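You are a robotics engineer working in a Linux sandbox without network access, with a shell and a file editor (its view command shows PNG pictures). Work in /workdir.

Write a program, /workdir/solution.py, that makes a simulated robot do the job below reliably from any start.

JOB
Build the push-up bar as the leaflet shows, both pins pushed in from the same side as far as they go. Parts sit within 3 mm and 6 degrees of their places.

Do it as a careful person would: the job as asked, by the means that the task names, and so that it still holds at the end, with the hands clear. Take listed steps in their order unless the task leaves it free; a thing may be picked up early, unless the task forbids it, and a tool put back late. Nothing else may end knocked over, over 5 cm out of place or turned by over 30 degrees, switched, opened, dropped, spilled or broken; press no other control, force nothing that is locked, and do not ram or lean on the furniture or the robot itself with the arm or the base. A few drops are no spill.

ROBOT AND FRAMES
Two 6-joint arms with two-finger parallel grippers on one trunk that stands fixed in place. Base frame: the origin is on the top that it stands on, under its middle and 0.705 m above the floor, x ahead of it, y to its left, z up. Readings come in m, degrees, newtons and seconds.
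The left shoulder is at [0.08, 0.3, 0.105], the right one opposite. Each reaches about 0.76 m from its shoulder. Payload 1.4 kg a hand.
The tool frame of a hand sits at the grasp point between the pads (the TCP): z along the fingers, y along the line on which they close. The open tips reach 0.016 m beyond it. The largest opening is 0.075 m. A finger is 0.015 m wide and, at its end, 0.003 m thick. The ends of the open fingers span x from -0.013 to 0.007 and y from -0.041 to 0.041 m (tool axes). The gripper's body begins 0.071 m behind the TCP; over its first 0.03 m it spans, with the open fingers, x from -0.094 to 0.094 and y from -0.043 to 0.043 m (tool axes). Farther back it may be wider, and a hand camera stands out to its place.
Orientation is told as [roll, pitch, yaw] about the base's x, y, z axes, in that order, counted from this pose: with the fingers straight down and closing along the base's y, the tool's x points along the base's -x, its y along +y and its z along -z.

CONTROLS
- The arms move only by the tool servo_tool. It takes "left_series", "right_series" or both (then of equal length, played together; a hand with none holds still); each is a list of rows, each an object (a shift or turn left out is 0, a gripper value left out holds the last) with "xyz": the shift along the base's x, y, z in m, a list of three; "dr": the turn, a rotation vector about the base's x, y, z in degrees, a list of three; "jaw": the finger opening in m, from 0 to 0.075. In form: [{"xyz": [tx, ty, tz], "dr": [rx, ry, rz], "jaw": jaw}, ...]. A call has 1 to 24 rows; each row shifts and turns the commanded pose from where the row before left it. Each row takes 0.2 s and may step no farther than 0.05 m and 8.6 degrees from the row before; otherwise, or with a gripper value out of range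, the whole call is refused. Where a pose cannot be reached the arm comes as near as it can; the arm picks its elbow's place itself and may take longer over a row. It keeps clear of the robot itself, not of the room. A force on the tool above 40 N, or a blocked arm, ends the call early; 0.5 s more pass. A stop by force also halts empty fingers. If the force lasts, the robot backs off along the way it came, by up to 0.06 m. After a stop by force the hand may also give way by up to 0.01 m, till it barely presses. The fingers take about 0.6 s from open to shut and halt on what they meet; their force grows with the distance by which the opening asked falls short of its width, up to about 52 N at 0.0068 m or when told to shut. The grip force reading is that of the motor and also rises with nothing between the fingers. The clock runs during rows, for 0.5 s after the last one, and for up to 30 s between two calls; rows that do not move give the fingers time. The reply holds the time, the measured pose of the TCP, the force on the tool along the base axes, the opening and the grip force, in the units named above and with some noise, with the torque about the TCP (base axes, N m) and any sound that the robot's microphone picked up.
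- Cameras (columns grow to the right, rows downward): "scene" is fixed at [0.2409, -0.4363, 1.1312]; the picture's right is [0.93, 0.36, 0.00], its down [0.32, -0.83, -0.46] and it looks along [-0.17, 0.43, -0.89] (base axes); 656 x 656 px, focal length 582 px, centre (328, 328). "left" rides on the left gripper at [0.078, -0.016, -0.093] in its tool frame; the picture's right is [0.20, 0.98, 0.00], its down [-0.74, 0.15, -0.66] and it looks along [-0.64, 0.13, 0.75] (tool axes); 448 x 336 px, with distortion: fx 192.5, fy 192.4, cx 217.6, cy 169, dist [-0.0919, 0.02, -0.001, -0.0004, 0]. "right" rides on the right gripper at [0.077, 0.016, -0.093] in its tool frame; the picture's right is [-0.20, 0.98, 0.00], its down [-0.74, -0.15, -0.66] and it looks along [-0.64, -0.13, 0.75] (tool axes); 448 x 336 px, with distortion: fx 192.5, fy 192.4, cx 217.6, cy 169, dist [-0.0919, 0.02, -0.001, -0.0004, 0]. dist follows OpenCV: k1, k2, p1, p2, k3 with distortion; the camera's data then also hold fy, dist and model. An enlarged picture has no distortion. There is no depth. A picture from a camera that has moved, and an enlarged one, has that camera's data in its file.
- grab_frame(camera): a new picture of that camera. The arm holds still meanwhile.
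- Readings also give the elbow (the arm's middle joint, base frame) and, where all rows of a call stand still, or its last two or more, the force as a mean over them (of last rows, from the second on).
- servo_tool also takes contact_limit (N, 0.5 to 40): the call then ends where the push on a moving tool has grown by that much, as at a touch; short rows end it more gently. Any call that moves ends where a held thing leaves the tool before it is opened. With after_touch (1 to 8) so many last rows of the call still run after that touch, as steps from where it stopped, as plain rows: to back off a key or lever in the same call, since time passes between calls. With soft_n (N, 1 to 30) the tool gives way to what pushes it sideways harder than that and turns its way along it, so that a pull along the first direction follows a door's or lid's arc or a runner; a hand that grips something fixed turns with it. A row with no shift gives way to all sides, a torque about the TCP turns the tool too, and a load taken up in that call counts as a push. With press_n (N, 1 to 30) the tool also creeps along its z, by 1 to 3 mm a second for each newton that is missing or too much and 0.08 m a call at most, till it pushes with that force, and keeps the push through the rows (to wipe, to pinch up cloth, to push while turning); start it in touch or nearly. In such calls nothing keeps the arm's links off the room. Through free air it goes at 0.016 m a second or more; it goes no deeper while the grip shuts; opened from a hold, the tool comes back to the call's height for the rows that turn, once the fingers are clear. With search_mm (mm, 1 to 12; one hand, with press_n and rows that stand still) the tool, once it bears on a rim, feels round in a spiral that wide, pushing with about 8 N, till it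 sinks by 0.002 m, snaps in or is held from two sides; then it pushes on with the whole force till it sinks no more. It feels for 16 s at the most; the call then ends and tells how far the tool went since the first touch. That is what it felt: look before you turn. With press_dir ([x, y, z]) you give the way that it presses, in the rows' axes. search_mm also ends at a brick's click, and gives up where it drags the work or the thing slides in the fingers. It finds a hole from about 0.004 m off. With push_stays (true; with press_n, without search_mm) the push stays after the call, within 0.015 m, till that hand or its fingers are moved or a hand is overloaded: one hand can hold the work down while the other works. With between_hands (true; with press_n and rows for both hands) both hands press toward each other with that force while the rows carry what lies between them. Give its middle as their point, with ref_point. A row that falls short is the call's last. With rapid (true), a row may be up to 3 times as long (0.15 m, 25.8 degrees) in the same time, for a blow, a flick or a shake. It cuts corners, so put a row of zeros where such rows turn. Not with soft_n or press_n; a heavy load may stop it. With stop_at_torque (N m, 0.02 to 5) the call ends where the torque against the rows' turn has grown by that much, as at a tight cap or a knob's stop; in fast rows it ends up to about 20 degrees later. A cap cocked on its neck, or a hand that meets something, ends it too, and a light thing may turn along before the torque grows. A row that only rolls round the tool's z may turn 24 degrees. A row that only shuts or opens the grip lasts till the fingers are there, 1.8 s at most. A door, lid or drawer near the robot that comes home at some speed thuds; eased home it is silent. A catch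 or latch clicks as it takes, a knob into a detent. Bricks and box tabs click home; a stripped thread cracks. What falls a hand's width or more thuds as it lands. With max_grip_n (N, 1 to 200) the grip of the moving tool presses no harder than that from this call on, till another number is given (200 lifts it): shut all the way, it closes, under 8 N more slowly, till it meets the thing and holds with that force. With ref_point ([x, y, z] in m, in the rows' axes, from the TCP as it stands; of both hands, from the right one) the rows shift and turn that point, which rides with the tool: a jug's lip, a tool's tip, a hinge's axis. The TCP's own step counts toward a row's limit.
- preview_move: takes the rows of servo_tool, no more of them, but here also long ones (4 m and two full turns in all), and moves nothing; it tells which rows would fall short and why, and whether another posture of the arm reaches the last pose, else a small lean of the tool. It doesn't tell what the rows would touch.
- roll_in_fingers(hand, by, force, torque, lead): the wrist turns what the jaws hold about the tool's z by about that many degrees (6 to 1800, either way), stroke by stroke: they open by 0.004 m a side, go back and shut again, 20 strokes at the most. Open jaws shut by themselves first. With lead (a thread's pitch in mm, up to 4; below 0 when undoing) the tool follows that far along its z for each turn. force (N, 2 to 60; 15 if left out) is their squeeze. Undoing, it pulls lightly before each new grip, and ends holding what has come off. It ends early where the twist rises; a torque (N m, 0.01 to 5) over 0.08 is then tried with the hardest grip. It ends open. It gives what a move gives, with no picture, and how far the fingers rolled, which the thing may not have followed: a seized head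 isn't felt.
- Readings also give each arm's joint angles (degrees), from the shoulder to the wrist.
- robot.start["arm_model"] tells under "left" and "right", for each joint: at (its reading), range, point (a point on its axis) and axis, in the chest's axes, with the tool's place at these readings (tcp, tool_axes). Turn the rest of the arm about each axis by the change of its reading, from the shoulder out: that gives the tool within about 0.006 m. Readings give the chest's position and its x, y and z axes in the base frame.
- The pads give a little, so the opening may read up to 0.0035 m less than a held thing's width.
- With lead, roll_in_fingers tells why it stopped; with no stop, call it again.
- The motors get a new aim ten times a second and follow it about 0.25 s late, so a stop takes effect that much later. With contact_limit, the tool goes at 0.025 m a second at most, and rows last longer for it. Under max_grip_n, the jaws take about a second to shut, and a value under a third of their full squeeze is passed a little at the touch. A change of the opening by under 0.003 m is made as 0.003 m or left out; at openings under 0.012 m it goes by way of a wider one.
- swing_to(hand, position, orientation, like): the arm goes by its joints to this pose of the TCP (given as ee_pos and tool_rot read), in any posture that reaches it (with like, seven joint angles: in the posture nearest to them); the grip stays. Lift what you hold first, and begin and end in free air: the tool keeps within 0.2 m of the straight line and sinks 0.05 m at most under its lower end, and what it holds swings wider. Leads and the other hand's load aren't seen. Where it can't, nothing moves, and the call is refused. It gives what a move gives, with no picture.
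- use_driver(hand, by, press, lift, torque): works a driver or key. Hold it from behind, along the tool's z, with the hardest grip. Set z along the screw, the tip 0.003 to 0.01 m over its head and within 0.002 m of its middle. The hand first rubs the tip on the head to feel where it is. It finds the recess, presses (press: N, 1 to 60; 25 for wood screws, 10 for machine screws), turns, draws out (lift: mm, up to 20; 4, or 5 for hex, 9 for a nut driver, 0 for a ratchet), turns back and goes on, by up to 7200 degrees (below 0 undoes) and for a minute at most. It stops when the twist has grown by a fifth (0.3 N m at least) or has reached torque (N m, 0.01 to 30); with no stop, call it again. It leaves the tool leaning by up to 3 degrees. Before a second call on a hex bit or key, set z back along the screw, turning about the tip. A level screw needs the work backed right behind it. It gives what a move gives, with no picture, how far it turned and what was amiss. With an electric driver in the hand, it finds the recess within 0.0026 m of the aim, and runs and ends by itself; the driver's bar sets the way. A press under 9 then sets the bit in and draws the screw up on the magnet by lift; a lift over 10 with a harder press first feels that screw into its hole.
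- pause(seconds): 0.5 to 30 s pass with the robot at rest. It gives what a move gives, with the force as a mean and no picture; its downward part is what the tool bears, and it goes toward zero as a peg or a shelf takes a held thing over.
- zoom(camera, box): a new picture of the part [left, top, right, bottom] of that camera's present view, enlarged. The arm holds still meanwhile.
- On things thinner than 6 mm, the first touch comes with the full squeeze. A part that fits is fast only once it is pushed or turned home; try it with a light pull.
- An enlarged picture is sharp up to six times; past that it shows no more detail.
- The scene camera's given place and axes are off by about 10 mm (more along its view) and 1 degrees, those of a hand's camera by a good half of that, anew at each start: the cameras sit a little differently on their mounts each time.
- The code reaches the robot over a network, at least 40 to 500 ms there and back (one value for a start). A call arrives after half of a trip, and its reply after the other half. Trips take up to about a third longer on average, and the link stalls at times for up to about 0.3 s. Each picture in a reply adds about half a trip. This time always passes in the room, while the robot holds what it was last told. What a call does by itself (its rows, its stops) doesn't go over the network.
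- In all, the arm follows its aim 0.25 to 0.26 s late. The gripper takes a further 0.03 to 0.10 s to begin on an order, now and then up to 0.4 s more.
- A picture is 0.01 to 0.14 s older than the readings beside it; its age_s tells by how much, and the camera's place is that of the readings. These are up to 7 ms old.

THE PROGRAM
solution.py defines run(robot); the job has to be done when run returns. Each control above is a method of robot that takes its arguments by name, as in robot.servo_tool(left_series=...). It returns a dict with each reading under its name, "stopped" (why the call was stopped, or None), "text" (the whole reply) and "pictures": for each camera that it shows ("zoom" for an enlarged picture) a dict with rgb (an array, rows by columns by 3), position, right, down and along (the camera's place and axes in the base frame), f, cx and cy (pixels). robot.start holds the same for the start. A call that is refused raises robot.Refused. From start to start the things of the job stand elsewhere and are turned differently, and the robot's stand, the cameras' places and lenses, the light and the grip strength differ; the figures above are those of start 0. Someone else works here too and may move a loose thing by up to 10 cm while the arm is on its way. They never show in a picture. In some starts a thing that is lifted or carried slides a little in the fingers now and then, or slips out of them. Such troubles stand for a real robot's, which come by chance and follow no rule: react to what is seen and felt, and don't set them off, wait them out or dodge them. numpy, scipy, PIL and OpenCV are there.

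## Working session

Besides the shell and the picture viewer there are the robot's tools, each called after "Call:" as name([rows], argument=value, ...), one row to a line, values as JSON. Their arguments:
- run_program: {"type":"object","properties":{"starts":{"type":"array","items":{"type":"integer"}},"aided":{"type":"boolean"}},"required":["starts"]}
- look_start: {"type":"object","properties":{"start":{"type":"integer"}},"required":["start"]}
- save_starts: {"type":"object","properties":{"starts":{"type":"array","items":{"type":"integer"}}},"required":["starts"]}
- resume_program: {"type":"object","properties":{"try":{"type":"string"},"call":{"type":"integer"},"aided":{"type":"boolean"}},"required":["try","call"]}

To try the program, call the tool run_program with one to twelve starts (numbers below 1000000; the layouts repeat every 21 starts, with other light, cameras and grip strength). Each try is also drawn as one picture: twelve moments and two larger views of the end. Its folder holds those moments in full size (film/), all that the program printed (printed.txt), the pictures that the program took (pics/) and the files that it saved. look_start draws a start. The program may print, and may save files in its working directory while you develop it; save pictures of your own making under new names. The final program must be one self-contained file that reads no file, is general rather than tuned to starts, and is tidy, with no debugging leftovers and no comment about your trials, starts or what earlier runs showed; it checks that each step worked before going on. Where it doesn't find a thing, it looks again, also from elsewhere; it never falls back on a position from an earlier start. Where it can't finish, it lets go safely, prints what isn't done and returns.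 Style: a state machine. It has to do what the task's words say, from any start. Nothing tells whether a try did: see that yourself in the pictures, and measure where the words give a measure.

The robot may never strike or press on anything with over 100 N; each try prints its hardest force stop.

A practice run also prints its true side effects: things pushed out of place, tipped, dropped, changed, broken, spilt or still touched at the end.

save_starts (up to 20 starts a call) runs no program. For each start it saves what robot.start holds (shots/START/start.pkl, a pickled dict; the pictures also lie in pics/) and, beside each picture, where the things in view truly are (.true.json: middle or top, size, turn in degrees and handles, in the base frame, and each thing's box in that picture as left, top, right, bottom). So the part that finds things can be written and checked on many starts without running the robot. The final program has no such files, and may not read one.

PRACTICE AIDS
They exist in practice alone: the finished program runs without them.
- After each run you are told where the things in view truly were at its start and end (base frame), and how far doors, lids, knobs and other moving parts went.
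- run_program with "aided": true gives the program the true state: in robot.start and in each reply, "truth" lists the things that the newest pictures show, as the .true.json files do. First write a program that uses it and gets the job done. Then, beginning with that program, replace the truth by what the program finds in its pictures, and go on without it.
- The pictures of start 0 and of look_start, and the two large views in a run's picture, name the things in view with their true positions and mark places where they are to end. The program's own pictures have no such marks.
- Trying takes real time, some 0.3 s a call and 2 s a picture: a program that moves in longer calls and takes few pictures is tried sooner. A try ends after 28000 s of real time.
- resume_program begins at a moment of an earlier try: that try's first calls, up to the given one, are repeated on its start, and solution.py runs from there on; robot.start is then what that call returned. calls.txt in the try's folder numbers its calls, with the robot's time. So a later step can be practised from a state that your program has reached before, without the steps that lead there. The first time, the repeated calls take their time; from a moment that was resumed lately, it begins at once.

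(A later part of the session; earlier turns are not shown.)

```bash
cd /workdir; cat src/world.py; cat src/kinds.py; sed -n 288,315p src/job.py
```

```text
# -------------------------------------------------------------------- world

FLAT = spread((0.8, 0.8, 0.2), (0.05, 0.05, 0.3))
WOBBLY = spread(0.5, (1.0, 0.8, 0.8))
IN_PLACE = spread((2, 2, 1.5), 2)
LYING = spread((3, 3, 0.4), (0.5, 0.5, 3))      # in the base frame
LEANING = spread(4, 6)
VAGUE = spread(7, 7)
ROLLING = spread(0, (5, 0, 0))
IN_FINGERS = spread((2.5, 1.5, 2.5), (1.2, 3.5, 1.2))
SLID = spread((6, 1.5, 6), (1.5, 12, 1.5))
STEADY = spread(0.5, 0.25)
SEEN, CLEARLY_SEEN = 0.55, 0.85     # shares of a thing's edges that a picture bears out
PIXELS_PER_M = 2400


def around(point, radius):
    return point + corners(*[(-radius, radius)] * 3)


class World:
    """The robot and the things as they are believed to stand, kept in line with pictures."""

    def __init__(self, robot):
        self.robot = robot
        self.arms = {hand: Arm(robot, hand) for hand in SIDE}
        self.lens = robot.start["pictures"]["scene"]
        self.eye = Body("scene", local=camera_pose(self.lens))
        self.stand = Body("stand", stand_shape())
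        self.sole, self.tray = Thing(sole_kind()), Thing(tray_kind())
        self.parts = [Thing(kind, holder, self.tray) for kind in (upright_kind(), bar_kind(), pin_kind())
                      for holder in kind.holders]
        self.sole.lies = self.tray.lies = True
        self.known = set(self.parts)
        self.at_first = None        # the scene camera's picture before anything was touched

    def things(self):
        """The things whose places are known."""
        return [thing for thing in (self.sole, self.tray, *self.parts)
                if all(link in self.known for link in thing.chain() if isinstance(link, Thing))]

    def family(self, body):
        return [thing for thing in self.things() if body in thing.chain()]

    def machine(self):
        return [self.stand, *self.arms["left"].bodies, *self.arms["right"].bodies]

    def blockers(self):
        return self.machine() + self.things()

    def play(self, thing):
        """How far a thing that is not held may be from where it is believed to be."""
        axes = block_diag(*[thing.pose[:3, :3]] * 2)
        return (axes.T @ LYING @ axes if thing.lies else IN_PLACE) + thing.can_roll() * ROLLING

    def ground(self, points):
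        """Heights of the flat tops under some points."""
        tops = Solids([self.stand, *(thing for thing in (self.sole, self.tray) if thing in self.known)])
        return np.max([z * (tops.distance(level(points[:, :2], z - 0.001)) < 0)
                       for z in (TRAY_FLOOR, RACK_TOP, SOLE_HEIGHT)], axis=0)

    # ---- taking pictures

    def zoom(self, points, arm=None):
        """A picture of these points, by the arm's camera or else the scene camera."""
        camera, lens = (arm.camera, arm.lens) if arm else (self.eye, self.lens)
        size = np.array(lens["rgb"].shape[1::-1])
        rays = np.clip(project(camera, 1.0, 0.0, points)[0], -1.4, 1.4)
        rays *= 1 + lens.get("dist", [0.0])[0] * (rays ** 2).sum(1, keepdims=True).clip(0, 1.5)
        pixels = np.clip(rays * lens["f"] + [lens["cx"], lens["cy"]], 0, size)
        low, high = pixels.min(0), pixels.max(0)
        needed = 1.15 * ((high - low) / size).max() + 0.03
        fine_enough = lens["f"] / np.linalg.norm(points.mean(0) - camera.pose[:3, 3]) / PIXELS_PER_M
        span = np.floor(size * np.clip(max(needed, fine_enough), 0.17, 1))
        corner = np.floor(np.clip((low + high - span) / 2, 0, size - span))
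        box = [int(v) for v in (*corner, *(corner + span))]
        return Picture(self.robot.zoom(camera=camera.name, box=box)["pictures"]["zoom"], camera)

    def overview(self):
        return Picture(self.robot.grab_frame(camera="scene")["pictures"]["scene"], self.eye)

    def sees(self, pictures, *bodies):
        """Whether the pictures show the bodies where they are believed to be (None: not in view)."""
        blockers = self.blockers()
        shares, counts = np.array([support([picture], bodies, blockers) for picture in pictures]).T
        if counts.sum() <= 15:
            return None
        return bool(shares @ counts > SEEN * counts.sum() - 3 and (shares[counts > 60] > 0.35).all())

    # ---- fitting

    def look(self, arms, points, loose):
        """Takes pictures of the points and fits the hands, the sole, the tray and the loose bodies.
        Returns the hands and loose bodies that the pictures do not bear out."""
        pictures = [self.zoom(points, arm) for arm in arms]
        if Solids(self.machine()).hide(self.eye, points).mean() < 0.75:
            pictures.append(self.zoom(points))
        return self.refit(arms, pictures, loose)

    def refit(self, arms, pictures, loose):
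        things, tools = self.things(), [arm.tool for arm in arms]
        free = {arm.tool: arm.drift.doubt(arm.q) for arm in arms}
        free |= {thing: FLAT for thing in (self.sole, self.tray) if thing in things} | loose
        fixed = [body for body in (self.stand, *things)
                 if not any(arm.tool in body.chain() for arm in self.arms.values())]
        own = {body: self.family(body) or [body, self.sole] for body in free}
        before = {body: body.local for body in free}
        bodies = list(dict.fromkeys(itertools.chain(fixed, *(own[body] for body in loose))))
        for _ in range(2):
            doubts = Match(pictures, bodies, free, self.blockers(), (self.sole, self.tray)).doubts
            if not any(unroll(pictures, part, self.blockers()) for part in self.parts if part in loose):
                break
        verdicts = {body: self.sees(pictures, *own[body]) for body in free if body not in tools}
        verdicts |= {tool: self.sees([picture], *fixed) for tool, picture in zip(tools, pictures)}
        missing = [body for body in (*tools, *loose) if verdicts[body] is False]
        for body in free:
            if not verdicts[body] or any(other in loose for other in missing):
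                body.local = before[body]
            elif body in tools:
                arms[tools.index(body)].learn(doubts[body])
        return missing

    def aim_scene_camera(self):
        """Corrects the scene camera's place by the arms' base plates."""
        picture, machine, prior = self.overview(), self.machine(), self.eye.local
        Match([picture], [self.stand], {self.eye: spread((7, 7, 12), 0.9)}, machine)
        if support([picture], [self.stand], machine)[0] < SEEN:
            self.eye.local = prior

    def aim_hand_camera(self, arm, pictures):
        """Corrects a hand camera's place on its mount by the fingers."""
        hand = [arm.tool, *arm.fingers]
        Match(pictures, arm.fingers, {arm.camera: spread((3.5, 3.5, 7), 0.5)}, hand)
        if support(pictures, arm.fingers, hand)[0] < SEEN:
            arm.camera.local = arm.mount

    def level(self, pictures, loose):
        """Lays the sole and the tray flat, where they and the loose bodies suit the pictures best."""
        things = [thing for thing in (self.sole, self.tray) if thing in self.known]
        free = {thing: spread((10, 10, 0.05), (0.02, 0.02, 2)) for thing in things} | loose
        priors = {body: body.local for body in free}
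        for thing in things:
            where = thing.pose
            heading = spin(EZ, math.degrees(math.atan2(where[1, 0], where[0, 0])))
            priors[thing] = shifted(heading @ thing.kind.restings[0], where[:3, 3] * [1, 1, 0])
        fit(pictures, [self.stand, *self.things()], free, self.blockers(), (4, 4, 4, 3, 2, 2, 2), priors)

    # ---- finding

    def confirm(self, thing):
        """Whether a thing has a known place, and the scene camera shows nothing against it."""
        if thing not in self.things():
            return False
        was, pictures = thing.local, [self.zoom(thing.cloud())]
        Match(pictures, [thing], {thing: self.play(thing)}, self.blockers())
        rolled = unroll(pictures, thing, self.blockers())
        verdict = self.sees(pictures, thing)
        if not verdict or (gap(was, thing.local)[0] < 0.001 and not rolled):
            thing.local = was
        return verdict is not False

    def find(self, thing, picture, centre, radius, arm=None, hints=()):
        """Seeks a thing around a point of the picture, and makes sure of it in a closer picture,
        which is returned (None if it is not found). Hints are further poses to try."""
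        was, parent, found = thing.pose, thing.parent, []
        for where, loose in self.guesses(thing, picture, centre, radius, hints):
            thing.place(nearest_twin(thing.kind, where, was))
            closer, family, thing.lies = self.zoom(thing.cloud(), arm), self.family(thing), loose
            if loose and thing in self.parts:
                self.bed(thing, closer)
            else:
                Match([closer], family, {thing: self.play(thing) + spread(3, 0.4)}, self.blockers())
            if (self.sees([closer], *family) and colour_match(closer, thing, self.blockers()) > 0.2
                    and not self.doubles(thing)):
                share, leans = support([closer], family, self.blockers())[0], loose and not thing.lies
                found.append((share - 0.08 * leans, thing.pose, thing.lies, closer))
                if share > CLEARLY_SEEN or thing not in self.parts:
                    break
        if not found:
            thing.place(was, parent)
            self.known.discard(thing)
            return None
        _, thing.local, thing.lies, closer = max(found, key=lambda item: item[0])
        thing.vague = thing in self.parts
        return closer

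    def guesses(self, thing, picture, centre, radius, hints):
        """The few poses of a thing that suit a picture best, each with whether it lies loose."""
        self.known.discard(thing)
        small = thing in self.parts
        places = propose(picture, thing, leanings(thing.kind) if radius < 0.1 else thing.kind.restings,
                         centre, radius, self.ground if small else lambda _: 0.0, self.covers(thing),
                         self.at_first if small else None)
        for where in places[:3]:
            middle = pose(apply(where, thing.shape.middle()))
            places.append(middle @ spin(EZ, 180) @ inv(middle) @ where)
        self.known.add(thing)
        family, ranked = self.family(thing), []
        for k, where in enumerate([*places, *hints]):
            thing.place(where)
            thing.lies = k < len(places) or not small
            doubt = 4 * self.play(thing)
            if thing.lies and small:
                self.rest(thing, picture.camera)
                doubt += spread(0, 3)
            elif k >= len(places):
                explore(picture, family, thing, doubt, self.blockers(), np.random.default_rng(0))
            fit([picture], family, {thing: doubt}, self.blockers(), (4, 3, 2, 2), spacing=3.0)
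            share, count = support([picture], family, self.blockers())
            merit = share * count / (count + 5) + 0.3 * colour_match(picture, thing, self.blockers())
            if not self.doubles(thing):
                ranked.append((merit, thing.pose, thing.lies))
        return distinct(thing.kind, [guess[1:] for guess in sorted(ranked, key=lambda guess: -guess[0])], 4)

    def covers(self, thing):
        """The bodies whose pictures are not to be taken for a thing's."""
        return self.machine() + [other for other in self.things() if other.kind is thing.kind and other is not thing]

    def doubles(self, thing):
        """Whether a thing has been put where another of its kind is."""
        return any(other is not thing and other.kind is thing.kind
                   and np.linalg.norm(other.cloud().mean(0) - thing.cloud().mean(0)) < 0.012 for other in self.things())

    def rest(self, part, camera):
        """Slides a loose part along a camera's line of sight until it lies on what is under it."""
        cloud, ray, edges = part.cloud(), (part.pose - camera.pose)[:3, 3], part.shape.edges
        skin = apply(part.pose, np.linspace(edges[:, :3], edges[:, 3:6], 3, endpoint=False).reshape(-1, 3))
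        floor = np.min([self.ground(cloud + shift) for shift in level(rectangle(0.008, 0.008), 0)], axis=0)
        others, lift = Solids([self.stand, *set(self.things()) - {part}]), (floor - cloud[:, 2]).max()
        sunk = 0.0025
        while others.distance(skin + lift * ray / ray[2]).min() < -sunk:
            lift, sunk = lift + 0.001, 0.0005
        part.place(shifted(part.pose, lift * ray / ray[2]))

    def bed(self, part, picture):
        """Fits a loose part to a picture. It may lie flat or lean on something."""
        blockers, best = self.blockers(), (-1.0, None)
        for doubt in (self.play(part) + spread(3, 0.4), LEANING):
            Match([picture], [part], {part: doubt}, blockers)
            unroll([picture], part, blockers)
            for _ in range(2):
                self.rest(part, picture.camera)
                fit([picture], [part], {part: self.play(part) + spread(0, 1)}, blockers, (3, 2))
            share = support([picture], [part], blockers)[0]
            if share > best[0] + 0.05:
                best = (share, part.pose)
            if share > CLEARLY_SEEN:
                break
        part.local = best[1]
        part.lies = slant(part.kind, part.pose, part.kind.restings) < 3

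# ------------------------------------------------------------------- kinds

@dataclass
class Grasp:
    pose: np.ndarray        # of the tool, in the part's frame
    width: float
    cost: float
    spare: float = 0.02     # how much wider than that the fingers open

    @property
    def opening(self):
        return self.width + self.spare


@dataclass
class Kind:
    """What is known about a sort of thing before it is seen."""
    name: str
    shape: Shape
    tint: tuple             # log red/green, log blue/green and log brightness, then their tolerances
    restings: list          # poses in which it can lie on a top, but for a turn about z
    twins: list = field(default_factory=lambda: [np.eye(4)])    # poses in which it looks the same
    grasps: list = field(default_factory=list)
    holders: list = field(default_factory=list)                 # its places in the tray
    makeshifts: list = field(default_factory=list)              # grasps for where it has fallen close to things
    layings: int = 1                                            # in how many of the restings it may be put down
    rolls: bool = False                                         # whether it is round about its x but for its ends


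def spin(axis, degrees):
    return pose(rotation=turn(axis, degrees))


def nearest_twin(kind, where, like):
    """Of the poses that look the same as where, the one turned least from like."""
    return max((where @ twin for twin in kind.twins), key=lambda t: (t[:3, :3] * like[:3, :3]).sum())


def leaning_grasp(point, degrees, reach=0.0, frame=np.eye(4)):
    """A tool that closes along the frame's y on a point which lies reach beyond its TCP,
    with the frame's -z that many degrees from the fingers toward the camera."""
    return frame @ pose(point, turn(EY, -degrees) @ TOOL_DOWN) @ pose([0, 0, -reach])


def upright_kind():
    def grasp(lean, height, width, cost, reach=0.006, aside=0.0, spare=0.02):
        point, frame = (math.copysign(aside, -lean), 0, height), spin(EZ, 90 * (width < 0.04))
        return Grasp(leaning_grasp(point, lean, reach, frame), width, cost + min(0.5, abs(lean - 27) / 90), spare)

    leans = range(-135, 136, 9)
    grasps = [grasp(lean, 0.07 if abs(lean) < 90 else 0.03, 0.05, 0.0, 0.0) for lean in leans]
    grasps += [grasp(lean, 0.05, 0.05, 0.1) for lean in leans]
    grasps += [grasp(lean, 0.06, 0.05, 0.12, aside=0.004) for lean in leans if 40 < abs(lean) < 80]
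    grasps += [grasp(lean, 0.05, 0.03, 0.2, 0.0) for lean in leans[::2] if abs(lean) > 25]
    grasps += [grasp(lean, 0.06, 0.03, 0.22, aside=0.008) for lean in leans if 30 < abs(lean) < 80]
    makeshifts = [grasp(side * lean, height, width, 0.25 + 10 * aside, 0.008, aside, 0.01)
                  for side in (-1, 1) for lean in range(54, 127, 18) for height in (0.015, 0.04, 0.06, 0.085)
                  for width in (0.05, 0.03) for aside in (0.008, 0.014)]
    restings = [pose([0, 0, 0.015], turn(EY, 90)), pose([0, 0, UPRIGHT_HALF], turn(EX, 90)),
                pose([0, 0, TENON]), pose([0, 0, UPRIGHT_TOP], turn(EX, 180))]
    return Kind("upright", upright_shape(), (0.19, -0.38, 0.35, 0.1, 0.15, 0.4), restings,
                [spin(EZ, 0), spin(EZ, 180)], grasps,
                [pose([x, 0.055, RACK_TOP + 0.0005]) for x in RACK_XS], makeshifts, 3)


def bar_kind():
    def grasps(xs, rolls, reach, cost, spare):
        return [Grasp(leaning_grasp((x, 0, 0), lean, reach, spin(EX, roll)), 2 * BAR_RADIUS,
                      cost + abs(lean) / 120 + abs(roll) / 400 + abs(x + 0.01) * 5, spare)
                for x in xs for roll in rolls for lean in range(-36, 37, 12)]

    restings = [pose([0, 0, BAR_RADIUS], turn(EX, roll)) for roll in (0, 45, 90, 135)]
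    return Kind("grip bar", bar_shape(), (0.33, -0.26, -0.25, 0.1, 0.1, 0.35), restings,
                [spin(EZ, a) @ spin(EX, b) for a in (0, 180) for b in (0, 180)],
                grasps((-0.02, 0.02), range(-90, 90, 6), 0.007, 0.0, 0.02),
                [pose([0, -0.055, TRAY_FLOOR + BAR_RADIUS])],
                grasps((-0.075, -0.045, 0, 0.045, 0.075), range(-90, 90, 15), 0.011, 0.3, 0.008), rolls=True)


def pin_kind():
    leans = [-110, -100, -90, -75, -60, -52, -45, 0, 45, 52, 60, 75, 83, 90, 97, 104, 111, 118]
    grasps = [Grasp(leaning_grasp((0, 0, 0.012), lean, 0.009), 2 * PIN_RADIUS, abs(lean) / 300) for lean in leans]
    makeshifts = [Grasp(leaning_grasp((0, 0, z), side * lean, 0.0125), width, 0.6, spare)
                  for z, width, spare in ((0.01, 2 * PIN_RADIUS, 0.008), (-0.014, 0.008, 0.01), (-0.04, 0.008, 0.01))
                  for side in (-1, 1) for lean in (50, 70, 90, 110, 130)]
    restings = [pose([0, 0, PIN_RADIUS], turn(EY, 85)), pose([0, 0, PIN_HEAD], turn(EY, 180))]
    return Kind("pin", pin_shape(), (0.95, -0.1, -0.5, 0.3, 0.25, 0.6), restings,
                [spin(EZ, a) for a in range(0, 360, 10)], grasps,
                [pose([x, 0.055, TRAY_FLOOR + PIN_SHAFT]) for x in PIN_HOLDER_XS], makeshifts)


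def sole_kind():
    return Kind("sole", sole_shape(), (0.0, 0.02, -0.5, 0.14, 0.14, 0.45), [pose([0, 0, SOLE_HEIGHT])],
                [spin(EZ, 0), spin(EZ, 180)])


def tray_kind():
    return Kind("tray", tray_shape(), (-0.3, 0.25, -0.2, 0.2, 0.17, 0.5), [np.eye(4)])


class Thing(Body):
    def __init__(self, kind, local=None, parent=None):
        super().__init__(kind.name, kind.shape, local, parent)
        self.kind = kind
        self.lies = False       # whether it lies loose on a flat top
        self.vague = False      # whether its pose has been found in one picture alone
        self.misleads = 0       # how often such a pose has not held in a second picture

    def can_roll(self):
        return self.kind.rolls and (self.lies or self.parent is None)

        hints = [seat.back(0) for seat in self.seats if seat.kind is thing.kind]
        hints += [world.tray.pose @ holder for holder in thing.kind.holders]
        hints += [thing.pose] if thing in world.known else []
        world.known.discard(thing)
        leads = fresh_places(overview, world.at_first, thing, world.covers(thing)) if thing in world.parts else []
        searches = [each(thing, leads, overview) for each in (self.scene_searches, self.hand_searches)]
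        for picture, centre, radius, arm in itertools.chain(*searches[::-1 if thing.misleads % 2 else 1]):
            closer = world.find(thing, picture, centre, radius, arm, hints)
            if arm:
                self.park(arm)
            if closer and (arm is None or world.confirm(thing)):
                return closer
            world.known.discard(thing)
        raise Setback("the %s is nowhere to be seen" % thing.name, 16)

    def take_stock(self):
        """With the hands out of the way, makes sure of every thing's place and of the seats."""
        world = self.world
        self.clear_hands()
        overview = world.overview()
        for seat in self.seats:
            self.straighten(seat)
        moved = [thing for thing in (world.sole, world.tray) if not world.confirm(thing)]
        closer = [self.seek(thing, overview) for thing in moved]
        if moved:
            world.level([overview, *closer], {} if self.keep_out else {world.eye: spread((6, 6, 10), 0.6)})
        if not self.keep_out:
            self.map_table()
```

```bash
cd /workdir; cat tmp/sum.py; cat tmp/rp.py; cat src/devrun.py; cat src/x5.py; cat tmp/a4.py; cat tmp/a5.py; grep -h "lifted" runs/026_start*/dev.txt | head -120
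```

```text
"""short account of runs"""
import sys,glob,re
for pat in sys.argv[1:]:
  for d in sorted(glob.glob('/workdir/runs/%s*'%pat)):
    try: L=open(d+'/dev.txt').read().split('\n')
    except FileNotFoundError: continue
    out=d.split('/')[-1]+':'; st=''
    for l in L:
        m=re.match(r'([A-Z_]+) #(\d+)',l)
        if m:
            st=m[1]
            if st in('ENTER','PUSH','LAY','SURVEY','PRESS','INSPECT'): out+=' '+(st[0] if st!='PRESS' else 'Pr')
        elif m:=re.match(r'\s+plan (\w)\w+ (\w+).*-> (.*) z in',l): out+='\n  %s %s>%s'%(m[1],m[2][:3],m[3][:3])
        elif m:=re.match(r'\s+short (\S+) aside (\S+)',l):
            if st=='ENTER': out+=' %.0f/%s'%(float(m[1]),m[2])
            elif st=='PUSH': out+=' '+m[1]
        elif m:=re.match(r'\s+seated (\S+)',l): out+=' ='+m[1]
        elif 'SETBACK' in l: out+=' !!'+l.strip()[8:90].replace('Setback ','')
        elif 'MISSING' in l: out+=' (miss%s %s)'%(l.split()[0],l.split('MISSING')[1].split()[0])
        elif 'find#' in l and 't=' not in l and int(re.search(r'#(\d+)',l)[1])>14: out+=' {%s}'%re.sub(r'\(.*?\) ','',l.strip(),count=1)[4:70]
        elif 'confirm' in l and 'False' in l: out+=' {%s}'%l.strip()[7:].split('(')[0]
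        elif 'built' in l: out+=' BUILT'
        elif 'Not done' in l: out+=l
    print(out)
"""replay helpers"""
exec(open('/workdir/tmp/lib.py').read())
import types
_m=types.ModuleType('_sol'); sys.modules['_sol']=_m
for _k,_v in list(globals().items()):
    if isinstance(_v,type): setattr(_m,_k,_v)
class Replay:
    class Refused(Exception): pass
    def __init__(self,run,at=0):
        self.dir=glob.glob('runs/%03d_*'%run)[0] if isinstance(run,int) else run
        self.log=pickle.load(open(self.dir+'/log.pkl','rb'))
        js=sorted(glob.glob(self.dir+'/pics/*.json')); pool=[(j,json.load(open(j))) for j in js if 'true' not in j]
        self.files={}
        for i,(name,kw,r) in enumerate(self.log):
            for k,p in r.get('pictures',{}).items():
                for j,d in pool:
                    if j.endswith('_%s.json'%k) and abs(d['f']-p['f'])<.02 and abs(d['cx']-p['cx'])<.02 and np.abs(np.subtract(d['position'],p['position'])).max()<1e-4:
                        self.files[i,k]=j[:-5]+'.png'; pool.remove((j,d)); break
        self.n=at; self.start=self.reply(0)
    def reply(self,i):
        r=dict(self.log[i][2]); r['pictures']={k:dict(p,rgb=cv2.imread(self.files[i,k])[:,:,::-1].copy()) for k,p in r.get('pictures',{}).items() if (i,k) in self.files}
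        return r
    def __getattr__(self,name):
        if name.startswith('__'): raise AttributeError(name)
        def f(**kw):
            self.n+=1
            assert self.log[self.n][0]==name,(self.n,self.log[self.n][0],name)
            return self.reply(self.n)
        return f
def load(run,n,base=0):
    """job at checkpoint n of a run, with a replaying robot (base: first call of a resumed run)"""
    rb=Replay(run,n-base)
    class U(pickle.Unpickler):
        def persistent_load(self,i): return rb
    job,state=U(open(sorted(glob.glob(rb.dir+'/ck_%03d_*.pkl'%n))[-1],'rb')).load()
    return job,State[state],rb
def ck(run,n,state='*'):
    class U(pickle.Unpickler):
        def persistent_load(self,i): return None
    return U(open(sorted(glob.glob('runs/%s/ck_%03d_%s.pkl'%(run,n,state)))[-1],'rb')).load()[0]
def who(pl,q,width,bodies,load=()):
    """which body is nearest"""
    tool=nudged(forward(pl.arm.hand,q),pl.arm.drift.error(q))
    far=Body('far',Shape().solid(corners((9,10),(9,10),(9,10))))
    out=[(Planner(pl.arm,[b],[far]).rate_joints(q,tool,width,load),b.name) for b in bodies]
    return min(out)
Picture.__setstate__=lambda self,s:self.__init__(*s) if isinstance(s,tuple) else self.__dict__.update(s)

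# ---------------------------------------------------------------- dev run
import sys as _sys, types as _types, os as _os
_m=_types.ModuleType('_sol'); _sys.modules['_sol']=_m
for _k,_v in list(globals().items()):
    if isinstance(_v,type) and _v.__module__==__name__: _v.__module__='_sol'; setattr(_m,_k,_v)
class _P(_pickle.Pickler):
    def persistent_id(self,o): return 'robot' if isinstance(o,Rec) else None
_N=[0]; _REC=[None]
def _pget(self): return (dict(rgb=self.rgb,f=self.f,cx=self.centre[0]+.5,cy=self.centre[1]+.5),self.camera)
Picture.__getstate__=_pget; Picture.__setstate__=lambda self,s:self.__init__(*s)
import builtins as _b
def print(*a,**k):
    with open('dev.txt','a') as f: _b.print(*a,file=f)
    if any(w in str(a[0]) for w in ('SETBACK','Not done','is built')): _b.print(*a)
def _n(): return _N[0]+len(_REC[0].log)-1
def _truth(): 
    return next((r['truth'] for _,_,r in _REC[0].log[::-1] if r.get('truth')),None)
def _errs(things,limit=1.2):
    s=''; tr=_truth()
    for t in (things if tr else []):
        c=(lambda p:(p.min(0)+p.max(0))/2)(np.vstack(t.shape.hulls)); c=apply(t.pose,c)*1000
        o=[o for o in tr if t.name in o['name']]
        if o:
            o=min(o,key=lambda o:np.linalg.norm(np.array(o['centre'])*1000-c)); e=c-np.array(o['centre'])*1000
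            if np.abs(e).max()>limit: s+=' ERR%s%s'%(t.name[:3],_v(e))
    return s
def _v(a): return '('+' '.join('%.1f'%x for x in a)+')'
_refit=World.refit
def _refit2(self,arms,ps,loose):
    t0=_time.process_time(); b4={b:b.local for b in [*loose,self.sole,self.tray]}; e0=[a.drift.error(a.q) for a in arms]
    out=_refit(self,arms,ps,loose); bl=self.blockers(); th=self.things()
    s='   #%d'%_n()
    for p in ps: s+=' [%s'%p.camera.name[0]+''.join(' %s%.0f/%d'%(t.name[0],100*r[0],r[1]) for t in th for r in [support([p],[t],bl)] if r[1]>12)+']'
    for a,e in zip(arms,e0):
        d=mmdeg(a.drift.error(a.q)-e)
        if np.abs(d).max()>1: s+=' d%s%s'%(a.hand[0].upper(),_v(d))
    for b in b4:
        d=mmdeg(twist_to(b4[b],b.local))
        if np.abs(d).max()>1: s+=' d%s%s'%(b.name[:4],_v(d))
    s+=_errs([t for t in th if t is not self.tray and (t.parent is not self.tray or t in loose)],1.6)
    if out: s+=' MISSING '+','.join(b.name for b in out)
    print(s,'%.0fs'%(_time.process_time()-t0))
    ims=[draw(p,th,bl) for p in ps]; H=max(i.shape[0] for i in ims)
    cv2.imwrite('look_%03d.jpg'%_n(),np.hstack([cv2.resize(i,(i.shape[1]*H//i.shape[0],H)) for i in ims]))
    return out
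World.refit=_refit2
_sight=Job.sight
def _sight2(self):
    o=_sight(self); t=self.target; w=nearest_twin(t.kind,self.part.pose,t.back(0))
    print('      short %.1f aside %.1f turned %.1f'%(o[0]*1000,o[1]*1000,o[2]),_v(1000*apply(inv(t.body.pose)@w@inv(t.lying),-t.depth*EZ)[:2]),'w%.1f'%(1000*self.arm.width))
    return o
Job.sight=_sight2
_ep=Job.expect_part
def _ep2(self,seated=False):
    _ep(self,seated)
    if seated: print('      seated %.1f'%(1000*self.target.offset(self.part)[0]))
Job.expect_part=_ep2
_confirm=World.confirm
def _confirm2(self,t):
    b4=t.local; o=_confirm(self,t); d=mmdeg(twist_to(b4,t.local))
    if t in self.known and (not o or np.abs(d).max()>0): print('   confirm#%d'%_n(),t.name,o,_v(d))
    return o
World.confirm=_confirm2
_find=World.find
def _find2(self,t,p,c,r,arm=None,hints=()):
    t0=_time.process_time(); o=_find(self,t,p,c,r,arm,hints)
    print('   find#%d'%_n(),t.name,p.camera.name,_v(c*1000),'->',o and _v(t.pose[:3,3]*1000)+_v(t.pose[:3,2])+' %.2f'%support([o],[t],self.blockers())[0],'%.0fs'%(_time.process_time()-t0))
    if o: cv2.imwrite('find_%03d.jpg'%_n(),draw(o,self.things(),self.blockers()))
    return o
World.find=_find2
_step=Job.step
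def _step2(self,state):
    if state.name in ('SURVEY','FETCH','CARRY','RECOVER'): _P(open('ck_%03d_%s.pkl'%(_n(),state.name),'wb')).dump((self,state.name))
    t0=_time.process_time()
    print('%s #%d t=%.0f'%(state.name,_n(),self.arm.reply['clock']))
    if 'before' in globals(): before(self,state)
    if _time.time()-_T0>DEV_MINUTES*60 or max(a.reply['clock'] for a in self.world.arms.values())>DEV_CLOCK: print('SETBACK dev time guard'); return State.DONE
    try: new=_step(self,state)
    except Exception as e:
        print('  SETBACK #%d'%_n(),type(e).__name__,e)
        if not isinstance(e,Setback): print('SETBACK',_tb.format_exc())
        if len(self.setbacks)>=DEV_SETBACKS: return State.DONE
        raise
    if state is State.LIFT: print('  lifted',_v(mmdeg(twist_to(np.eye(4),self.arm.hold.local))))
    if state is State.CHOOSE and new is not State.INSPECT:
        T=self.part.pose@self.grasp.pose; print('  plan',self.arm.hand,self.part.name,'->',self.target.name,'z in part',_v(self.grasp.pose[:3,2]),'%.0fs'%(_time.process_time()-t0))
    if state is State.WAKE: print('  mounts',[_v(mmdeg(twist_to(a.mount,a.camera.local))) for a in self.world.arms.values()])
    if state in (State.SURVEY,State.INSPECT): print('  ',[(t.name,_v(t.pose[:3,3]*1000),round(math.degrees(math.atan2(t.pose[1,0],t.pose[0,0])),1)) for t in (self.world.sole,self.world.tray)],[bool(s.part) for s in self.seats],_errs(self.world.things()))
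    if state is State.CHECK: print('  released',_errs([self.part],0))
    return new
Job.step=_step2
DEV_SETBACKS=8; DEV_MINUTES=160; DEV_CLOCK=1200; _T0=_time.time()
def run(robot):
    robot=Rec(robot); _REC[0]=robot
    try:
        if RESUME and robot.start['clock']>0:
            class U(_pickle.Unpickler):
                def persistent_load(self,i): return robot
            job,state=U(open(RESUME,'rb')).load(); _N[0]=int(RESUME.split('ck_')[1][:3]); state=State[state]
            if 'patch' in globals(): state=patch(job,state)
            job.run(state)
        else: Job(robot).run()
    finally: robot.save()
# practice only: lets parts fall on the way, to exercise the recovery
DEV_SETBACKS=15; DEV_CLOCK=1500; DEV_MINUTES=170
_R={}; _DROP=[None]
_fetch=Job.lift; _play=Arm.play; _letgo=Job.let_go; _bo=Job.back_out
def _plan_drops(job):
    if not _R:
        rng=_R['rng']=np.random.default_rng(int(job.robot.start['pictures']['scene']['rgb'].sum()))
        _R['upright']=[0,0]; _R['upright'][rng.integers(2)]=1; _R['grip bar']=[1]
        _R['pin']=[0]*6; 
        for k in rng.choice([0,1,2,3,4],2,replace=False,p=[.2,.3,.15,.15,.2]): _R['pin'][k]=1
    return _R
def _bo2(self):
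    if self.holding() and _R.get('armed'):
        _R['armed']=False; L=_R[self.part.name]
        if self.part.name=='upright' and not _R.get('slid') and _R['rng'].random()<.3:
            _R['slid']=True; print('   SLIDE'); a=self.arm; a.grip(self.grasp.width+.006); goal=self.way_out; self.way_out=None
            a.line(between(a.tool.pose,goal,_R['rng'].uniform(.3,.95)),free=False); a.grip(0.0); return a.line(goal,free=False)
        if L and L.pop(0): _DROP[0]=[self,int(_R['rng'].integers(7,38))]
    return _bo(self)
def _fetch2(self):
    _plan_drops(self)['armed']=True
    try: return _fetch(self)
    finally: _R['armed']=False
def _play2(self,commands,jaw=None):
    d=_DROP[0]
    if d and (not d[0].holding() or d[0].target.is_entered_by(d[0].part)): _DROP[0]=d=None
    if not d or d[0].arm is not self or jaw is not None: return _play(self,commands,jaw)
    if len(commands)<d[1]:
        d[1]-=len(commands); return _play(self,commands)
    job,k=d; _DROP[0]=None; k0=max(0,k-24)
    if k0: _play(self,commands[:k0])
    poses=[self.command,*commands[k0:k]]
    rows=[{"xyz":(b[:3,3]-a[:3,3]).tolist(),"dr":np.degrees(rotvec(b[:3,:3]@a[:3,:3].T)).tolist()} for a,b in zip(poses,poses[1:])]
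    rows[max(0,len(rows)-2)]['jaw']=float(min(0.075,job.grasp.width+0.014))
    self.note(self.robot.servo_tool(**{self.hand+'_series':rows})); self.command=poses[-1]
    print('   DROP at',_v(1000*job.part.pose[:3,3])); self.grip(0.0)
    raise Setback('dropped on purpose')
def _letgo2(self):
    _DROP[0]=None; return _letgo(self)
Job.lift=_fetch2; Arm.play=_play2; Job.let_go=_letgo2; Job.back_out=_bo2
exec(open('/workdir/tmp/rp.py').read())
def fresh(j):
    w=j.world
    for t,nk in zip(w.things(),[None]*9): pass
    for t in [w.sole,w.tray,*w.parts]:
        nk={'sole':sole_kind,'tray':tray_kind,'upright':upright_kind,'grip bar':bar_kind,'pin':pin_kind}[t.name]()
        t.kind.__dict__.update(nk.__dict__); t.shape=t.kind.shape; t.__dict__.setdefault('vague',False); t.__dict__.setdefault('misleads',0)
    w.stand.shape=stand_shape()
    for a in w.arms.values():
        for b,s in zip(a.links,link_shapes()): b.shape=s
        for b,s in zip(a.fingers,(-1,1)): b.shape=finger_shape(s)
        a.tool.shape=palm_shape()
    return j
if __name__=='__main__':
    j=fresh(ck('025_start10',140,'RECOVER')); t=j.part; print(t.pose, j.arm.failures)
    for pl in j.planners(t):
        t0=time.time(); tk=pl.takes(t); print(pl.arm.hand,len(tk),[(round(p.rating,2),p.grasp.width,(t.pose@p.twin@p.grasp.pose)[:3,2].round(1).tolist()) for p in best_first(tk)[:6]],time.time()-t0)
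    t0=time.time()
    try: p=j.plan(t,j.seats[1]); print(p.rating,p.planner.arm.hand,p.target.name)
    except Setback as e: print(e)
    print(time.time()-t0)
    j=fresh(ck('025_start1',82,'SURVEY')); print(j.planner(j.helper).route(j.parking(j.helper),j.helper.width)[-1])
__name__='x'
exec(open('/workdir/tmp/a4.py').read())
j=fresh(ck('025_start10',140,'RECOVER')); t=j.part; seat=j.seats[1]
pls=j.planners(t); takes=[p for pl in pls for p in pl.takes(t)]; gives=[p for pl in pls for p in pl.gives(seat)]
print(len(takes),len(gives))
for p in best_first(takes): print(' take',p.planner.arm.hand,round(p.rating,2),p.grasp.width,p.grasp.pose[:3,2],p.grasp.pose[:3,3]*1000)
for p in best_first(gives)[:40:3]: print(' give',p.planner.arm.hand,round(p.rating,2),p.grasp.width,p.grasp.pose[:3,2])
for spots in j.places(t.kind,pls[0].room):
    if not spots: print('none'); continue
    ag=[best_of(gives,lambda planner,grasp: planner.pick(t.kind,s.back(0),grasp),158) for s in spots]
    pu=[plan_to(s,takes) for s in spots]
    print(spots[0].body.pose[:3,3],len(spots),'again',sum(map(bool,ag)),'put',sum(map(bool,pu)),'both',sum(bool(a and b) for a,b in zip(ag,pu)))
  lifted (0.3 0.0 -0.3 0.1 0.3 -0.0)
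  lifted (0.9 -0.1 0.1 0.0 -0.5 -0.0)
  lifted (-1.7 0.5 -9.0 -0.1 0.3 0.5)
  lifted (0.6 0.0 1.2 -0.2 0.1 -0.1)
  lifted (-0.0 -0.4 -1.3 -0.2 -1.5 -0.2)
  lifted (-0.7 0.2 0.1 -0.3 0.1 -0.2)
  lifted (-0.2 0.4 -1.7 -0.8 1.9 0.5)
  lifted (1.2 0.0 -0.6 0.0 0.2 -0.4)
  lifted (0.8 -0.8 1.5 -2.7 0.1 0.1)
  lifted (-1.3 -0.1 0.0 -0.1 0.5 0.3)
  lifted (1.2 -0.0 -0.7 0.2 -0.2 0.2)
  lifted (1.8 -0.0 -0.2 0.0 1.6 0.1)
  lifted (0.4 0.1 0.1 -0.1 -0.0 0.3)
  lifted (-0.2 -0.1 -0.3 -0.1 -0.8 0.3)
  lifted (-0.3 0.2 -0.3 0.9 -1.0 0.2)
  lifted (-0.8 -0.0 0.4 1.7 -0.6 -0.2)
  lifted (-3.3 0.5 -1.8 0.6 -0.7 -1.2)
  lifted (-0.2 -0.0 1.9 0.0 -1.0 0.6)
  lifted (-3.4 0.8 5.2 0.1 -11.5 0.3)
  lifted (0.5 0.1 0.0 0.1 0.2 -0.2)
  lifted (-1.9 0.0 0.2 0.2 -1.5 0.7)
  lifted (-1.0 0.1 -0.7 -0.1 6.7 -0.4)
  lifted (0.9 -0.1 0.5 0.0 0.2 -0.1)
  lifted (1.1 -0.1 -0.6 0.4 0.0 0.3)
  lifted (0.4 0.0 0.5 0.2 -0.2 -0.4)
  lifted (0.5 -0.0 0.5 0.1 -0.2 -0.1)
  lifted (-1.0 -0.3 1.1 -1.4 -0.0 0.4)
  lifted (-1.6 0.1 2.2 0.1 -0.2 1.1)
  lifted (1.2 0.2 -0.5 0.3 0.2 -0.6)
  lifted (0.6 0.2 -0.1 -0.2 0.1 0.3)
  lifted (-3.0 -0.2 1.9 -0.0 -1.0 -0.3)
  lifted (-1.1 -0.0 -1.0 0.2 0.3 -0.3)
  lifted (-1.6 -0.1 0.9 0.1 5.2 0.5)
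  lifted (-0.0 -0.1 -1.7 0.3 -0.2 -0.2)
  lifted (0.8 -0.2 0.6 0.4 0.4 -0.2)
  lifted (-1.0 0.1 -1.2 -0.1 0.1 0.0)
  lifted (0.4 -0.0 3.2 -0.3 -0.1 -0.7)
  lifted (0.7 -0.1 1.0 -0.1 0.1 0.1)
  lifted (-2.5 -0.4 2.1 0.1 0.6 -0.2)
  lifted (0.4 -0.5 -0.3 -0.2 0.6 0.4)
  lifted (-0.5 -0.1 -1.5 0.1 -2.5 -0.0)
  lifted (0.1 -0.2 -0.6 0.4 -0.2 -0.1)
  lifted (0.4 -0.2 -0.5 -0.1 0.2 -0.2)
  lifted (-0.4 -0.2 0.2 0.1 -0.2 -0.1)
  lifted (-0.2 -0.3 0.2 -0.5 -0.2 -0.6)
  lifted (-1.0 -0.2 0.7 -0.0 5.4 -0.4)
  lifted (2.7 -0.2 -1.3 0.3 -1.6 -0.5)
  lifted (-0.9 -0.2 0.5 -0.1 -0.0 -0.1)
  lifted (-0.4 0.0 -1.6 -0.3 -0.0 0.2)
  lifted (-0.3 0.2 -0.8 -0.4 0.4 -0.0)
  lifted (-2.0 -0.1 -0.9 0.3 -0.7 0.4)
  lifted (1.6 0.0 -0.2 0.3 0.2 -0.5)
  lifted (4.0 -0.2 -2.3 -0.4 4.7 -1.3)
  lifted (4.3 -0.3 -2.0 -0.3 0.4 0.7)
  lifted (0.1 -0.0 -1.6 0.2 -0.2 -0.5)
  lifted (1.0 0.0 1.7 0.5 0.5 -0.2)
  lifted (-0.6 -0.0 -0.4 0.1 -0.2 -0.3)
  lifted (-1.2 0.2 -0.5 0.3 -0.1 -0.0)
  lifted (1.3 0.2 1.2 -0.4 0.1 -0.5)
  lifted (-1.6 0.1 -0.5 1.4 -0.5 -0.2)
  lifted (-0.2 0.1 -0.9 0.5 -0.0 -0.2)
  lifted (1.0 0.3 1.7 -0.5 0.2 0.4)
  lifted (-1.1 0.4 -1.2 -0.1 -0.1 0.1)
  lifted (-0.5 0.2 -0.5 -0.0 -0.2 0.2)
  lifted (-0.9 1.2 -3.9 4.3 -0.4 0.2)
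  lifted (-0.8 0.2 1.1 0.1 -0.6 0.2)
  lifted (-0.5 0.3 0.8 0.0 0.2 -0.5)
  lifted (-2.9 -0.2 2.3 -0.9 -0.9 -1.2)
  lifted (2.2 0.2 -0.2 -0.2 -0.2 -0.2)
  lifted (-0.7 0.3 -0.3 0.1 -0.1 0.6)
  lifted (1.7 0.1 -2.3 0.1 -0.5 -0.2)
  lifted (0.8 0.0 -0.9 0.2 -0.3 -0.0)
  lifted (-0.6 -0.1 -0.3 -0.1 -1.3 -0.0)
  lifted (1.4 -0.1 -2.5 0.7 -1.0 -0.3)
  lifted (1.0 -0.2 -2.3 0.3 -0.8 -0.1)
  lifted (0.1 0.1 1.4 0.2 -0.5 0.3)
  lifted (1.4 -0.1 -0.6 0.2 -0.5 0.4)
  lifted (1.6 0.0 -2.0 -0.2 1.4 -0.8)
  lifted (-2.8 -0.0 -2.4 0.4 1.4 -0.5)
  lifted (5.9 0.1 3.3 0.5 0.8 0.8)
  lifted (-1.1 0.1 0.0 0.0 0.0 -0.7)
  lifted (2.1 -0.2 -0.3 0.2 0.1 -0.2)
  lifted (0.6 -0.1 -0.5 0.0 0.1 -0.2)
  lifted (0.1 -0.0 2.9 0.4 -1.0 0.0)
  lifted (-1.2 -0.1 -1.6 -0.6 -0.5 0.2)
  lifted (0.2 -0.1 2.0 -0.4 -0.3 -0.5)
  lifted (1.3 -0.1 0.3 0.2 0.2 -0.3)
  lifted (1.0 -0.1 3.1 0.0 -3.0 -0.5)
  lifted (1.0 0.2 0.1 0.0 0.1 -0.1)
  lifted (0.8 0.2 0.8 0.1 0.2 -0.1)
  lifted (-1.3 -0.2 -1.6 0.5 -0.3 0.2)
  lifted (-0.3 0.2 2.1 -0.1 0.7 0.0)
  lifted (0.6 -0.0 0.9 -0.3 -1.4 -1.2)
  lifted (2.0 -0.5 0.4 -0.5 -0.1 1.0)
```

```bash
cd /workdir; python tmp/sum.py 026_start119 026_start114 026_start118 026_start106
```

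```text
026_start119: S
  l upr>fir
  l upr>fir !!#39 the upright has slid in the fingers S {#54 upright scene -> None 15s} {#59 upright scene -> (357.8 245.5 17.2)(-0.0 0.0 1.0) 0.79 10s}
  l upr>fir E 21/1.9 21/1.2 8/0.5 P 0.3 =0.6
  l upr>sec !!#109 dropped on purpose S {#122 upright scene -> (409.2 229.9 25.7)(0.5 -0.6 0.6) 0.91 19s}
  l upr>sec E 18/4.5 18/0.3 8/0.3 P 1.0 =1.0
  l gri>gri !!#171 the grip bar has slid in the fingers S {#183 grip bar scene -> (513.6 221.0 25.1)(0.7 -0.8 0.0) 0.91 3s}
  l gri>gri !!#199 the grip bar has slid in the fingers S {#212 grip bar scene -> (505.2 221.0 32.0)(0.6 -0.8 -0.1) 0.87 4s}
  l gri>gri !!#228 the grip bar has slid in the fingers S {#241 grip bar scene -> (499.8 221.9 30.7)(0.6 -0.8 0.0) 0.96 5s}
  l gri>gri !!#256 the grip bar has slid in the fingers S {#270 grip bar scene -> (497.4 222.2 26.8)(-0.7 0.8 -0.0) 0.94 5s}
  l gri>gri !!#286 the grip bar has slid in the fingers S {#299 grip bar scene -> (491.6 216.6 29.3)(0.6 -0.7 -0.3) 0.91 5s}
  l gri>gri !!#314 the grip bar has slid in the fingers S {#327 grip bar scene -> (485.2 213.9 28.0)(-0.6 0.7 0.5) 0.93 7s}
  l gri>gri !!#343 the grip bar has slid in the fingers S {#356 grip bar scene -> (481.7 211.7 30.1)(0.6 -0.6 -0.5) 0.94 4s}
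  l gri>gri E 37/2.9 37/2.3 42/0.7 31/1.0 P 14.1 0.7 =0.5 !!#399 the grip bar is not home S
  l gri>gri P 0.6 =0.8
  l pin>spo L !!#450 dropped on purpose S {#462 pin scene -> (246.3 122.2 8.9)(0.9 0.5 0.1) 0.91 5s}
  l gri>gri P 0.7 =0.5
  l pin>fir E 62/6.0 61/1.8 62/1.8 62/1.6 60/0.7 49/0.5 P 36.2 23.6 12.6 -0.1 Pr =0.4 =0.2 =-0.1
  l pin>spo !!#566 the place for the pin is out of reach !!#566 the place for the pin is out of reach S !!#573 no way to bring the pin to its place S !!#580 no way to bring the pin to its placeNot done: second pin (no way to bring the pin to its place).
026_start114: S
  l upr>fir
  l upr>fir !!#37 the upright has slid in the fingers S {#50 upright scene -> (292.7 185.6 19.5)(0.0 -0.0 1.0) 0.89 3s}
  l upr>fir !!#67 dropped on purpose S {#79 upright scene -> (181.4 189.7 15.1)(-0.8 -0.6 0.0) 0.95 12s}
  l upr>spo !!#95 the upright is not between the fingers S {#108 upright scene -> (182.0 189.1 15.1)(-0.8 -0.6 0.0) 0.96 10s}
  l upr>spo L =0.0
  l upr>fir E 17/1.8 19/7.1 24/1.0 10/0.7 P 1.4 =0.5
  l upr>sec E 21/1.7 22/0.9 16/2.4 22/2.5 22/1.5 8/0.7 P -0.4 =0.2
  l gri>gri !!#230 dropped on purpose S {#242 grip bar scene -> (380.8 23.3 27.8)(0.3 0.9 0.4) 0.85 4s}
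  l gri>gri !!#257 the grip bar has slid in the fingers S {#269 grip bar scene -> (378.6 23.8 29.5)(0.3 0.9 0.4) 0.88 6s}
  l gri>gri !!#284 the grip bar has slid in the fingers S {#296 grip bar scene -> (375.7 25.0 29.8)(-0.3 -0.9 -0.4) 0.90 7s}
  l gri>gri !!#311 the grip bar has slid in the fingers S {#324 grip bar scene -> (375.4 24.0 29.0)(0.3 0.9 0.4) 0.88 10s}
  l gri>gri !!#339 the grip bar has slid in the fingers S {#354 grip bar scene -> None 24s} {#359 grip bar scene -> None 20s} {#361 grip bar scene -> (368.1 26.5 31.3)(0.3 0.8 0.5) 0.88 7s}
  l gri>gri E 42/3.8 45/1.1 31/1.0 P 15.1 0.8 =0.1
  l pin>spo !!#418 dropped on purpose S {#432 pin scene -> None 16s} {#437 pin scene -> None 16s} {#439 pin scene -> (410.6 263.4 59.9)(-0.0 -0.1 1.0) 0.99 3s}
  l pin>spo !!#451 the left arm was stopped: stopped in row 6 (left hand): the held thin S {#467 pin scene -> None 13s} {#472 pin scene -> None 16s} {#474 pin scene -> (414.8 264.4 60.4)(0.1 -0.0 1.0) 0.98 3s}
  l pin>spo L =-0.0
  l pin>fir !!#509 the pin has slid in the fingers S {#525 pin scene -> None 14s} {#530 pin scene -> None 13s} {#535 pin scene -> (393.2 144.9 12.9)(-0.6 -0.8 0.1) 0.81 8s}
  l pin>fir E 60/6.0 61/1.5 62/1.5 62/0.3 56/2.8 56/4.1 60/0.3 48/1.4 P 33.4 18.4 3.6 -0.4 Pr =0.3 =0.1 =0.2
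  l pin>spo L =0.0
  l pin>sec !!#651 the left arm was stopped: stopped in row 6 (left hand): the held thin S {#668 pin scene -> None 15s} {#673 pin scene -> (440.2 122.5 12.9)(-0.2 -1.0 0.1) 0.83 10s}
  l pin>spo
  l pin>sec E 60/1.4 61/1.1 49/0.2 P 35.5 22.8 21.9 7.6 1.5 Pr =0.9 =-0.0 =0.1 I BUILT
026_start118: S
  l upr>fir
  l upr>fir !!#37 dropped on purpose E 17/5.4 17/3.6 16/0.4 3/0.3 P 1.1 =0.9
  l upr>sec E 20/1.1 11/0.4 P 2.0 =0.5
  l gri>gri !!#114 the left arm was stopped: stopped in row 8 (left hand): the held thin S {#130 grip bar scene -> None 14s} {#132 grip bar scene -> (435.5 145.0 17.3)(-0.0 -0.0 1.0) 0.95 1s}
  l gri>gri E 41/2.4 45/1.6 45/1.8 43/1.7 44/0.9 33/1.2 P 16.6 0.6 =1.0
  l pin>spo L =-0.3
  l pin>fir !!#218 the left arm was stopped: stopped in row 6 (left hand): the held thin S {#235 pin scene -> (395.9 135.2 12.9)(-0.5 -0.9 0.1) 0.82 7s}
  r gri>gri P -0.3 =0.5
  l pin>fir
  l pin>fir E 62/8.1 61/2.2 62/2.0 61/1.3 48/0.8 P 33.8 19.6 6.3 -0.2 Pr =0.2 =0.2 =0.1
  l pin>spo !!#336 dropped on purpose S {#349 pin scene -> (485.3 288.4 59.6)(0.1 -0.0 1.0) 0.99 3s}
  l pin>spo !!#363 the place for the pin is out of reach !!#363 the place for the pin is out of reach S !!#370 no way to bring the pin to its place S !!#377 no way to bring the pin to its place S !!#384 no way to bring the pin to its placeNot done: second pin (no way to bring the pin to its place).
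026_start106: S
  l upr>fir
  l upr>fir E 19/2.3 21/1.2 17/2.2 20/1.4 23/2.0 8/0.6 P 1.0 =0.5
  l upr>sec !!#77 the upright has slid in the fingers S {#92 upright scene -> (418.1 283.7 17.4)(-0.0 0.0 1.0) 0.75 18s}
  l upr>sec E !!#111 dropped on purpose S {#127 upright scene -> (306.7 111.3 50.4)(1.0 -0.0 -0.2) 0.67 21s}
  r upr>spo
  r upr>spo !!#143 the place for the upright is out of reach !!#143 the place for the upright is out of reach S !!#151 no way to bring the upright to its place S !!#158 no way to bring the upright to its place S !!#165 no way to bring the upright to its placeNot done: second upright, grip bar, first pin, second pin (no way to bring the upright to its place).
```

```bash
cd /workdir; grep -n -B8 -A3 "grip bar has slid" runs/026_start114/dev.txt | head -120
```

```text
151-CHOOSE #242 t=343
152-  plan left grip bar -> grip bar z in part (0.2 0.6 -0.8) 2s
153-FETCH #242 t=343
154-   #245 [l t69/48 g81/181] [s s95/79 t99/203 u91/234 g87/300] dL(-1.0 2.1 -0.9 0.2 0.1 -0.4) dgrip(0.4 1.0 -0.0 0.9 0.1 1.4) 3s
155-   #248 [l t68/45 g84/180] [s s97/80 t91/125 u90/235 g89/288] 2s
156-   #251 [l t90/43 g81/173] [s s98/80 t99/59 u94/235 g88/276] 3s
157-LIFT #253 t=371
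158-   #256 [l t48/45 g81/168] [s s97/85 t88/86 u92/232 g82/274] dL(1.6 0.4 0.4 0.3 0.2 -0.3) dhold(-2.7 0.0 -0.1 0.8 0.3 0.6) dtray(-0.3 -1.0 -0.1 -0.0 -0.0 0.3) 3s
159:  SETBACK #257 Setback the grip bar has slid in the fingers
160-RECOVER #257 t=378
161-SURVEY #259 t=381
162-   confirm#265 upright True (0.8 0.6 -0.3 0.4 -0.4 -0.3)
--
165-CHOOSE #269 t=386
166-  plan left grip bar -> grip bar z in part (0.0 0.5 -0.9) 2s
167-FETCH #269 t=386
168-   #272 [l t96/49 g84/166] [s s98/83 t98/207 u93/239 g89/300] dL(-1.5 0.1 0.9 0.6 0.0 0.2) dgrip(0.1 0.8 -0.0 1.5 -0.0 -0.3) 2s
169-   #275 [l s100/13 t96/49 g86/163] [s s98/83 t92/161 u93/239 g88/287] dL(0.4 1.3 0.4 0.2 0.1 0.2) dgrip(0.4 1.5 -0.1 -0.4 -0.0 -0.5) 0s
170-   #278 [l t87/45 g86/145] [s s97/83 t95/107 u94/239 g87/273] 3s
171-LIFT #280 t=413
172-   #283 [l t100/47 g84/126] [s s98/87 t93/142 u92/236 g77/278] dhold(-0.1 0.6 2.2 1.4 0.2 0.4) 2s
173:  SETBACK #284 Setback the grip bar has slid in the fingers
174-RECOVER #284 t=420
175-SURVEY #286 t=423
176-   confirm#292 upright True (0.7 0.7 -0.4 0.4 -0.4 -0.2)
--
179-CHOOSE #296 t=429
180-  plan left grip bar -> grip bar z in part (0.2 0.5 -0.8) 2s
181-FETCH #296 t=429
182-   #299 [l t80/42 g85/131] [s s99/86 t91/141 u94/243 g88/294] dgrip(0.5 2.2 -0.1 0.2 -0.0 -0.6) 3s
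183-   #302 [l t71/47 g87/129] [s s99/86 t97/120 u93/243 g90/283] 0s
184-   #305 [l t51/33 g89/110] [s s99/86 t97/139 u93/243 g88/274] 2s
185-LIFT #307 t=458
186-   #310 [l t96/63 g91/105] [s s85/91 t93/201 u91/241 g82/270] dhold(1.0 0.0 0.6 -0.2 0.1 0.3) 2s
187:  SETBACK #311 Setback the grip bar has slid in the fingers
188-RECOVER #311 t=464
189-SURVEY #313 t=467
190-   confirm#319 upright True (1.2 0.7 -0.3 0.4 -0.3 -0.1)
--
193-CHOOSE #324 t=472
194-  plan left grip bar -> grip bar z in part (0.4 0.5 -0.7) 3s
195-FETCH #324 t=472
196-   #327 [l t93/60 g89/121] [s s99/88 t89/69 u94/245 g88/287] dL(-0.8 -0.7 -1.1 -0.7 -0.0 0.1) 1s
197-   #330 [l t97/52 g86/113] [s s98/89 t98/66 u95/245 g88/283] 1s
198-   #333 [l t98/53 g88/98] [s s99/89 t100/122 u96/245 g89/269] 0s
199-LIFT #335 t=501
200-   #338 [l t93/58 g88/118] [s s95/89 t94/158 u93/239 g81/262] dL(0.8 0.6 1.1 -0.2 0.0 -0.0) dhold(1.3 0.0 1.3 -0.2 0.6 0.4) 1s
201:  SETBACK #339 Setback the grip bar has slid in the fingers
202-RECOVER #339 t=507
203-SURVEY #341 t=510
204-   confirm#347 upright True (1.3 0.5 -0.4 0.3 -0.2 -0.2)
```

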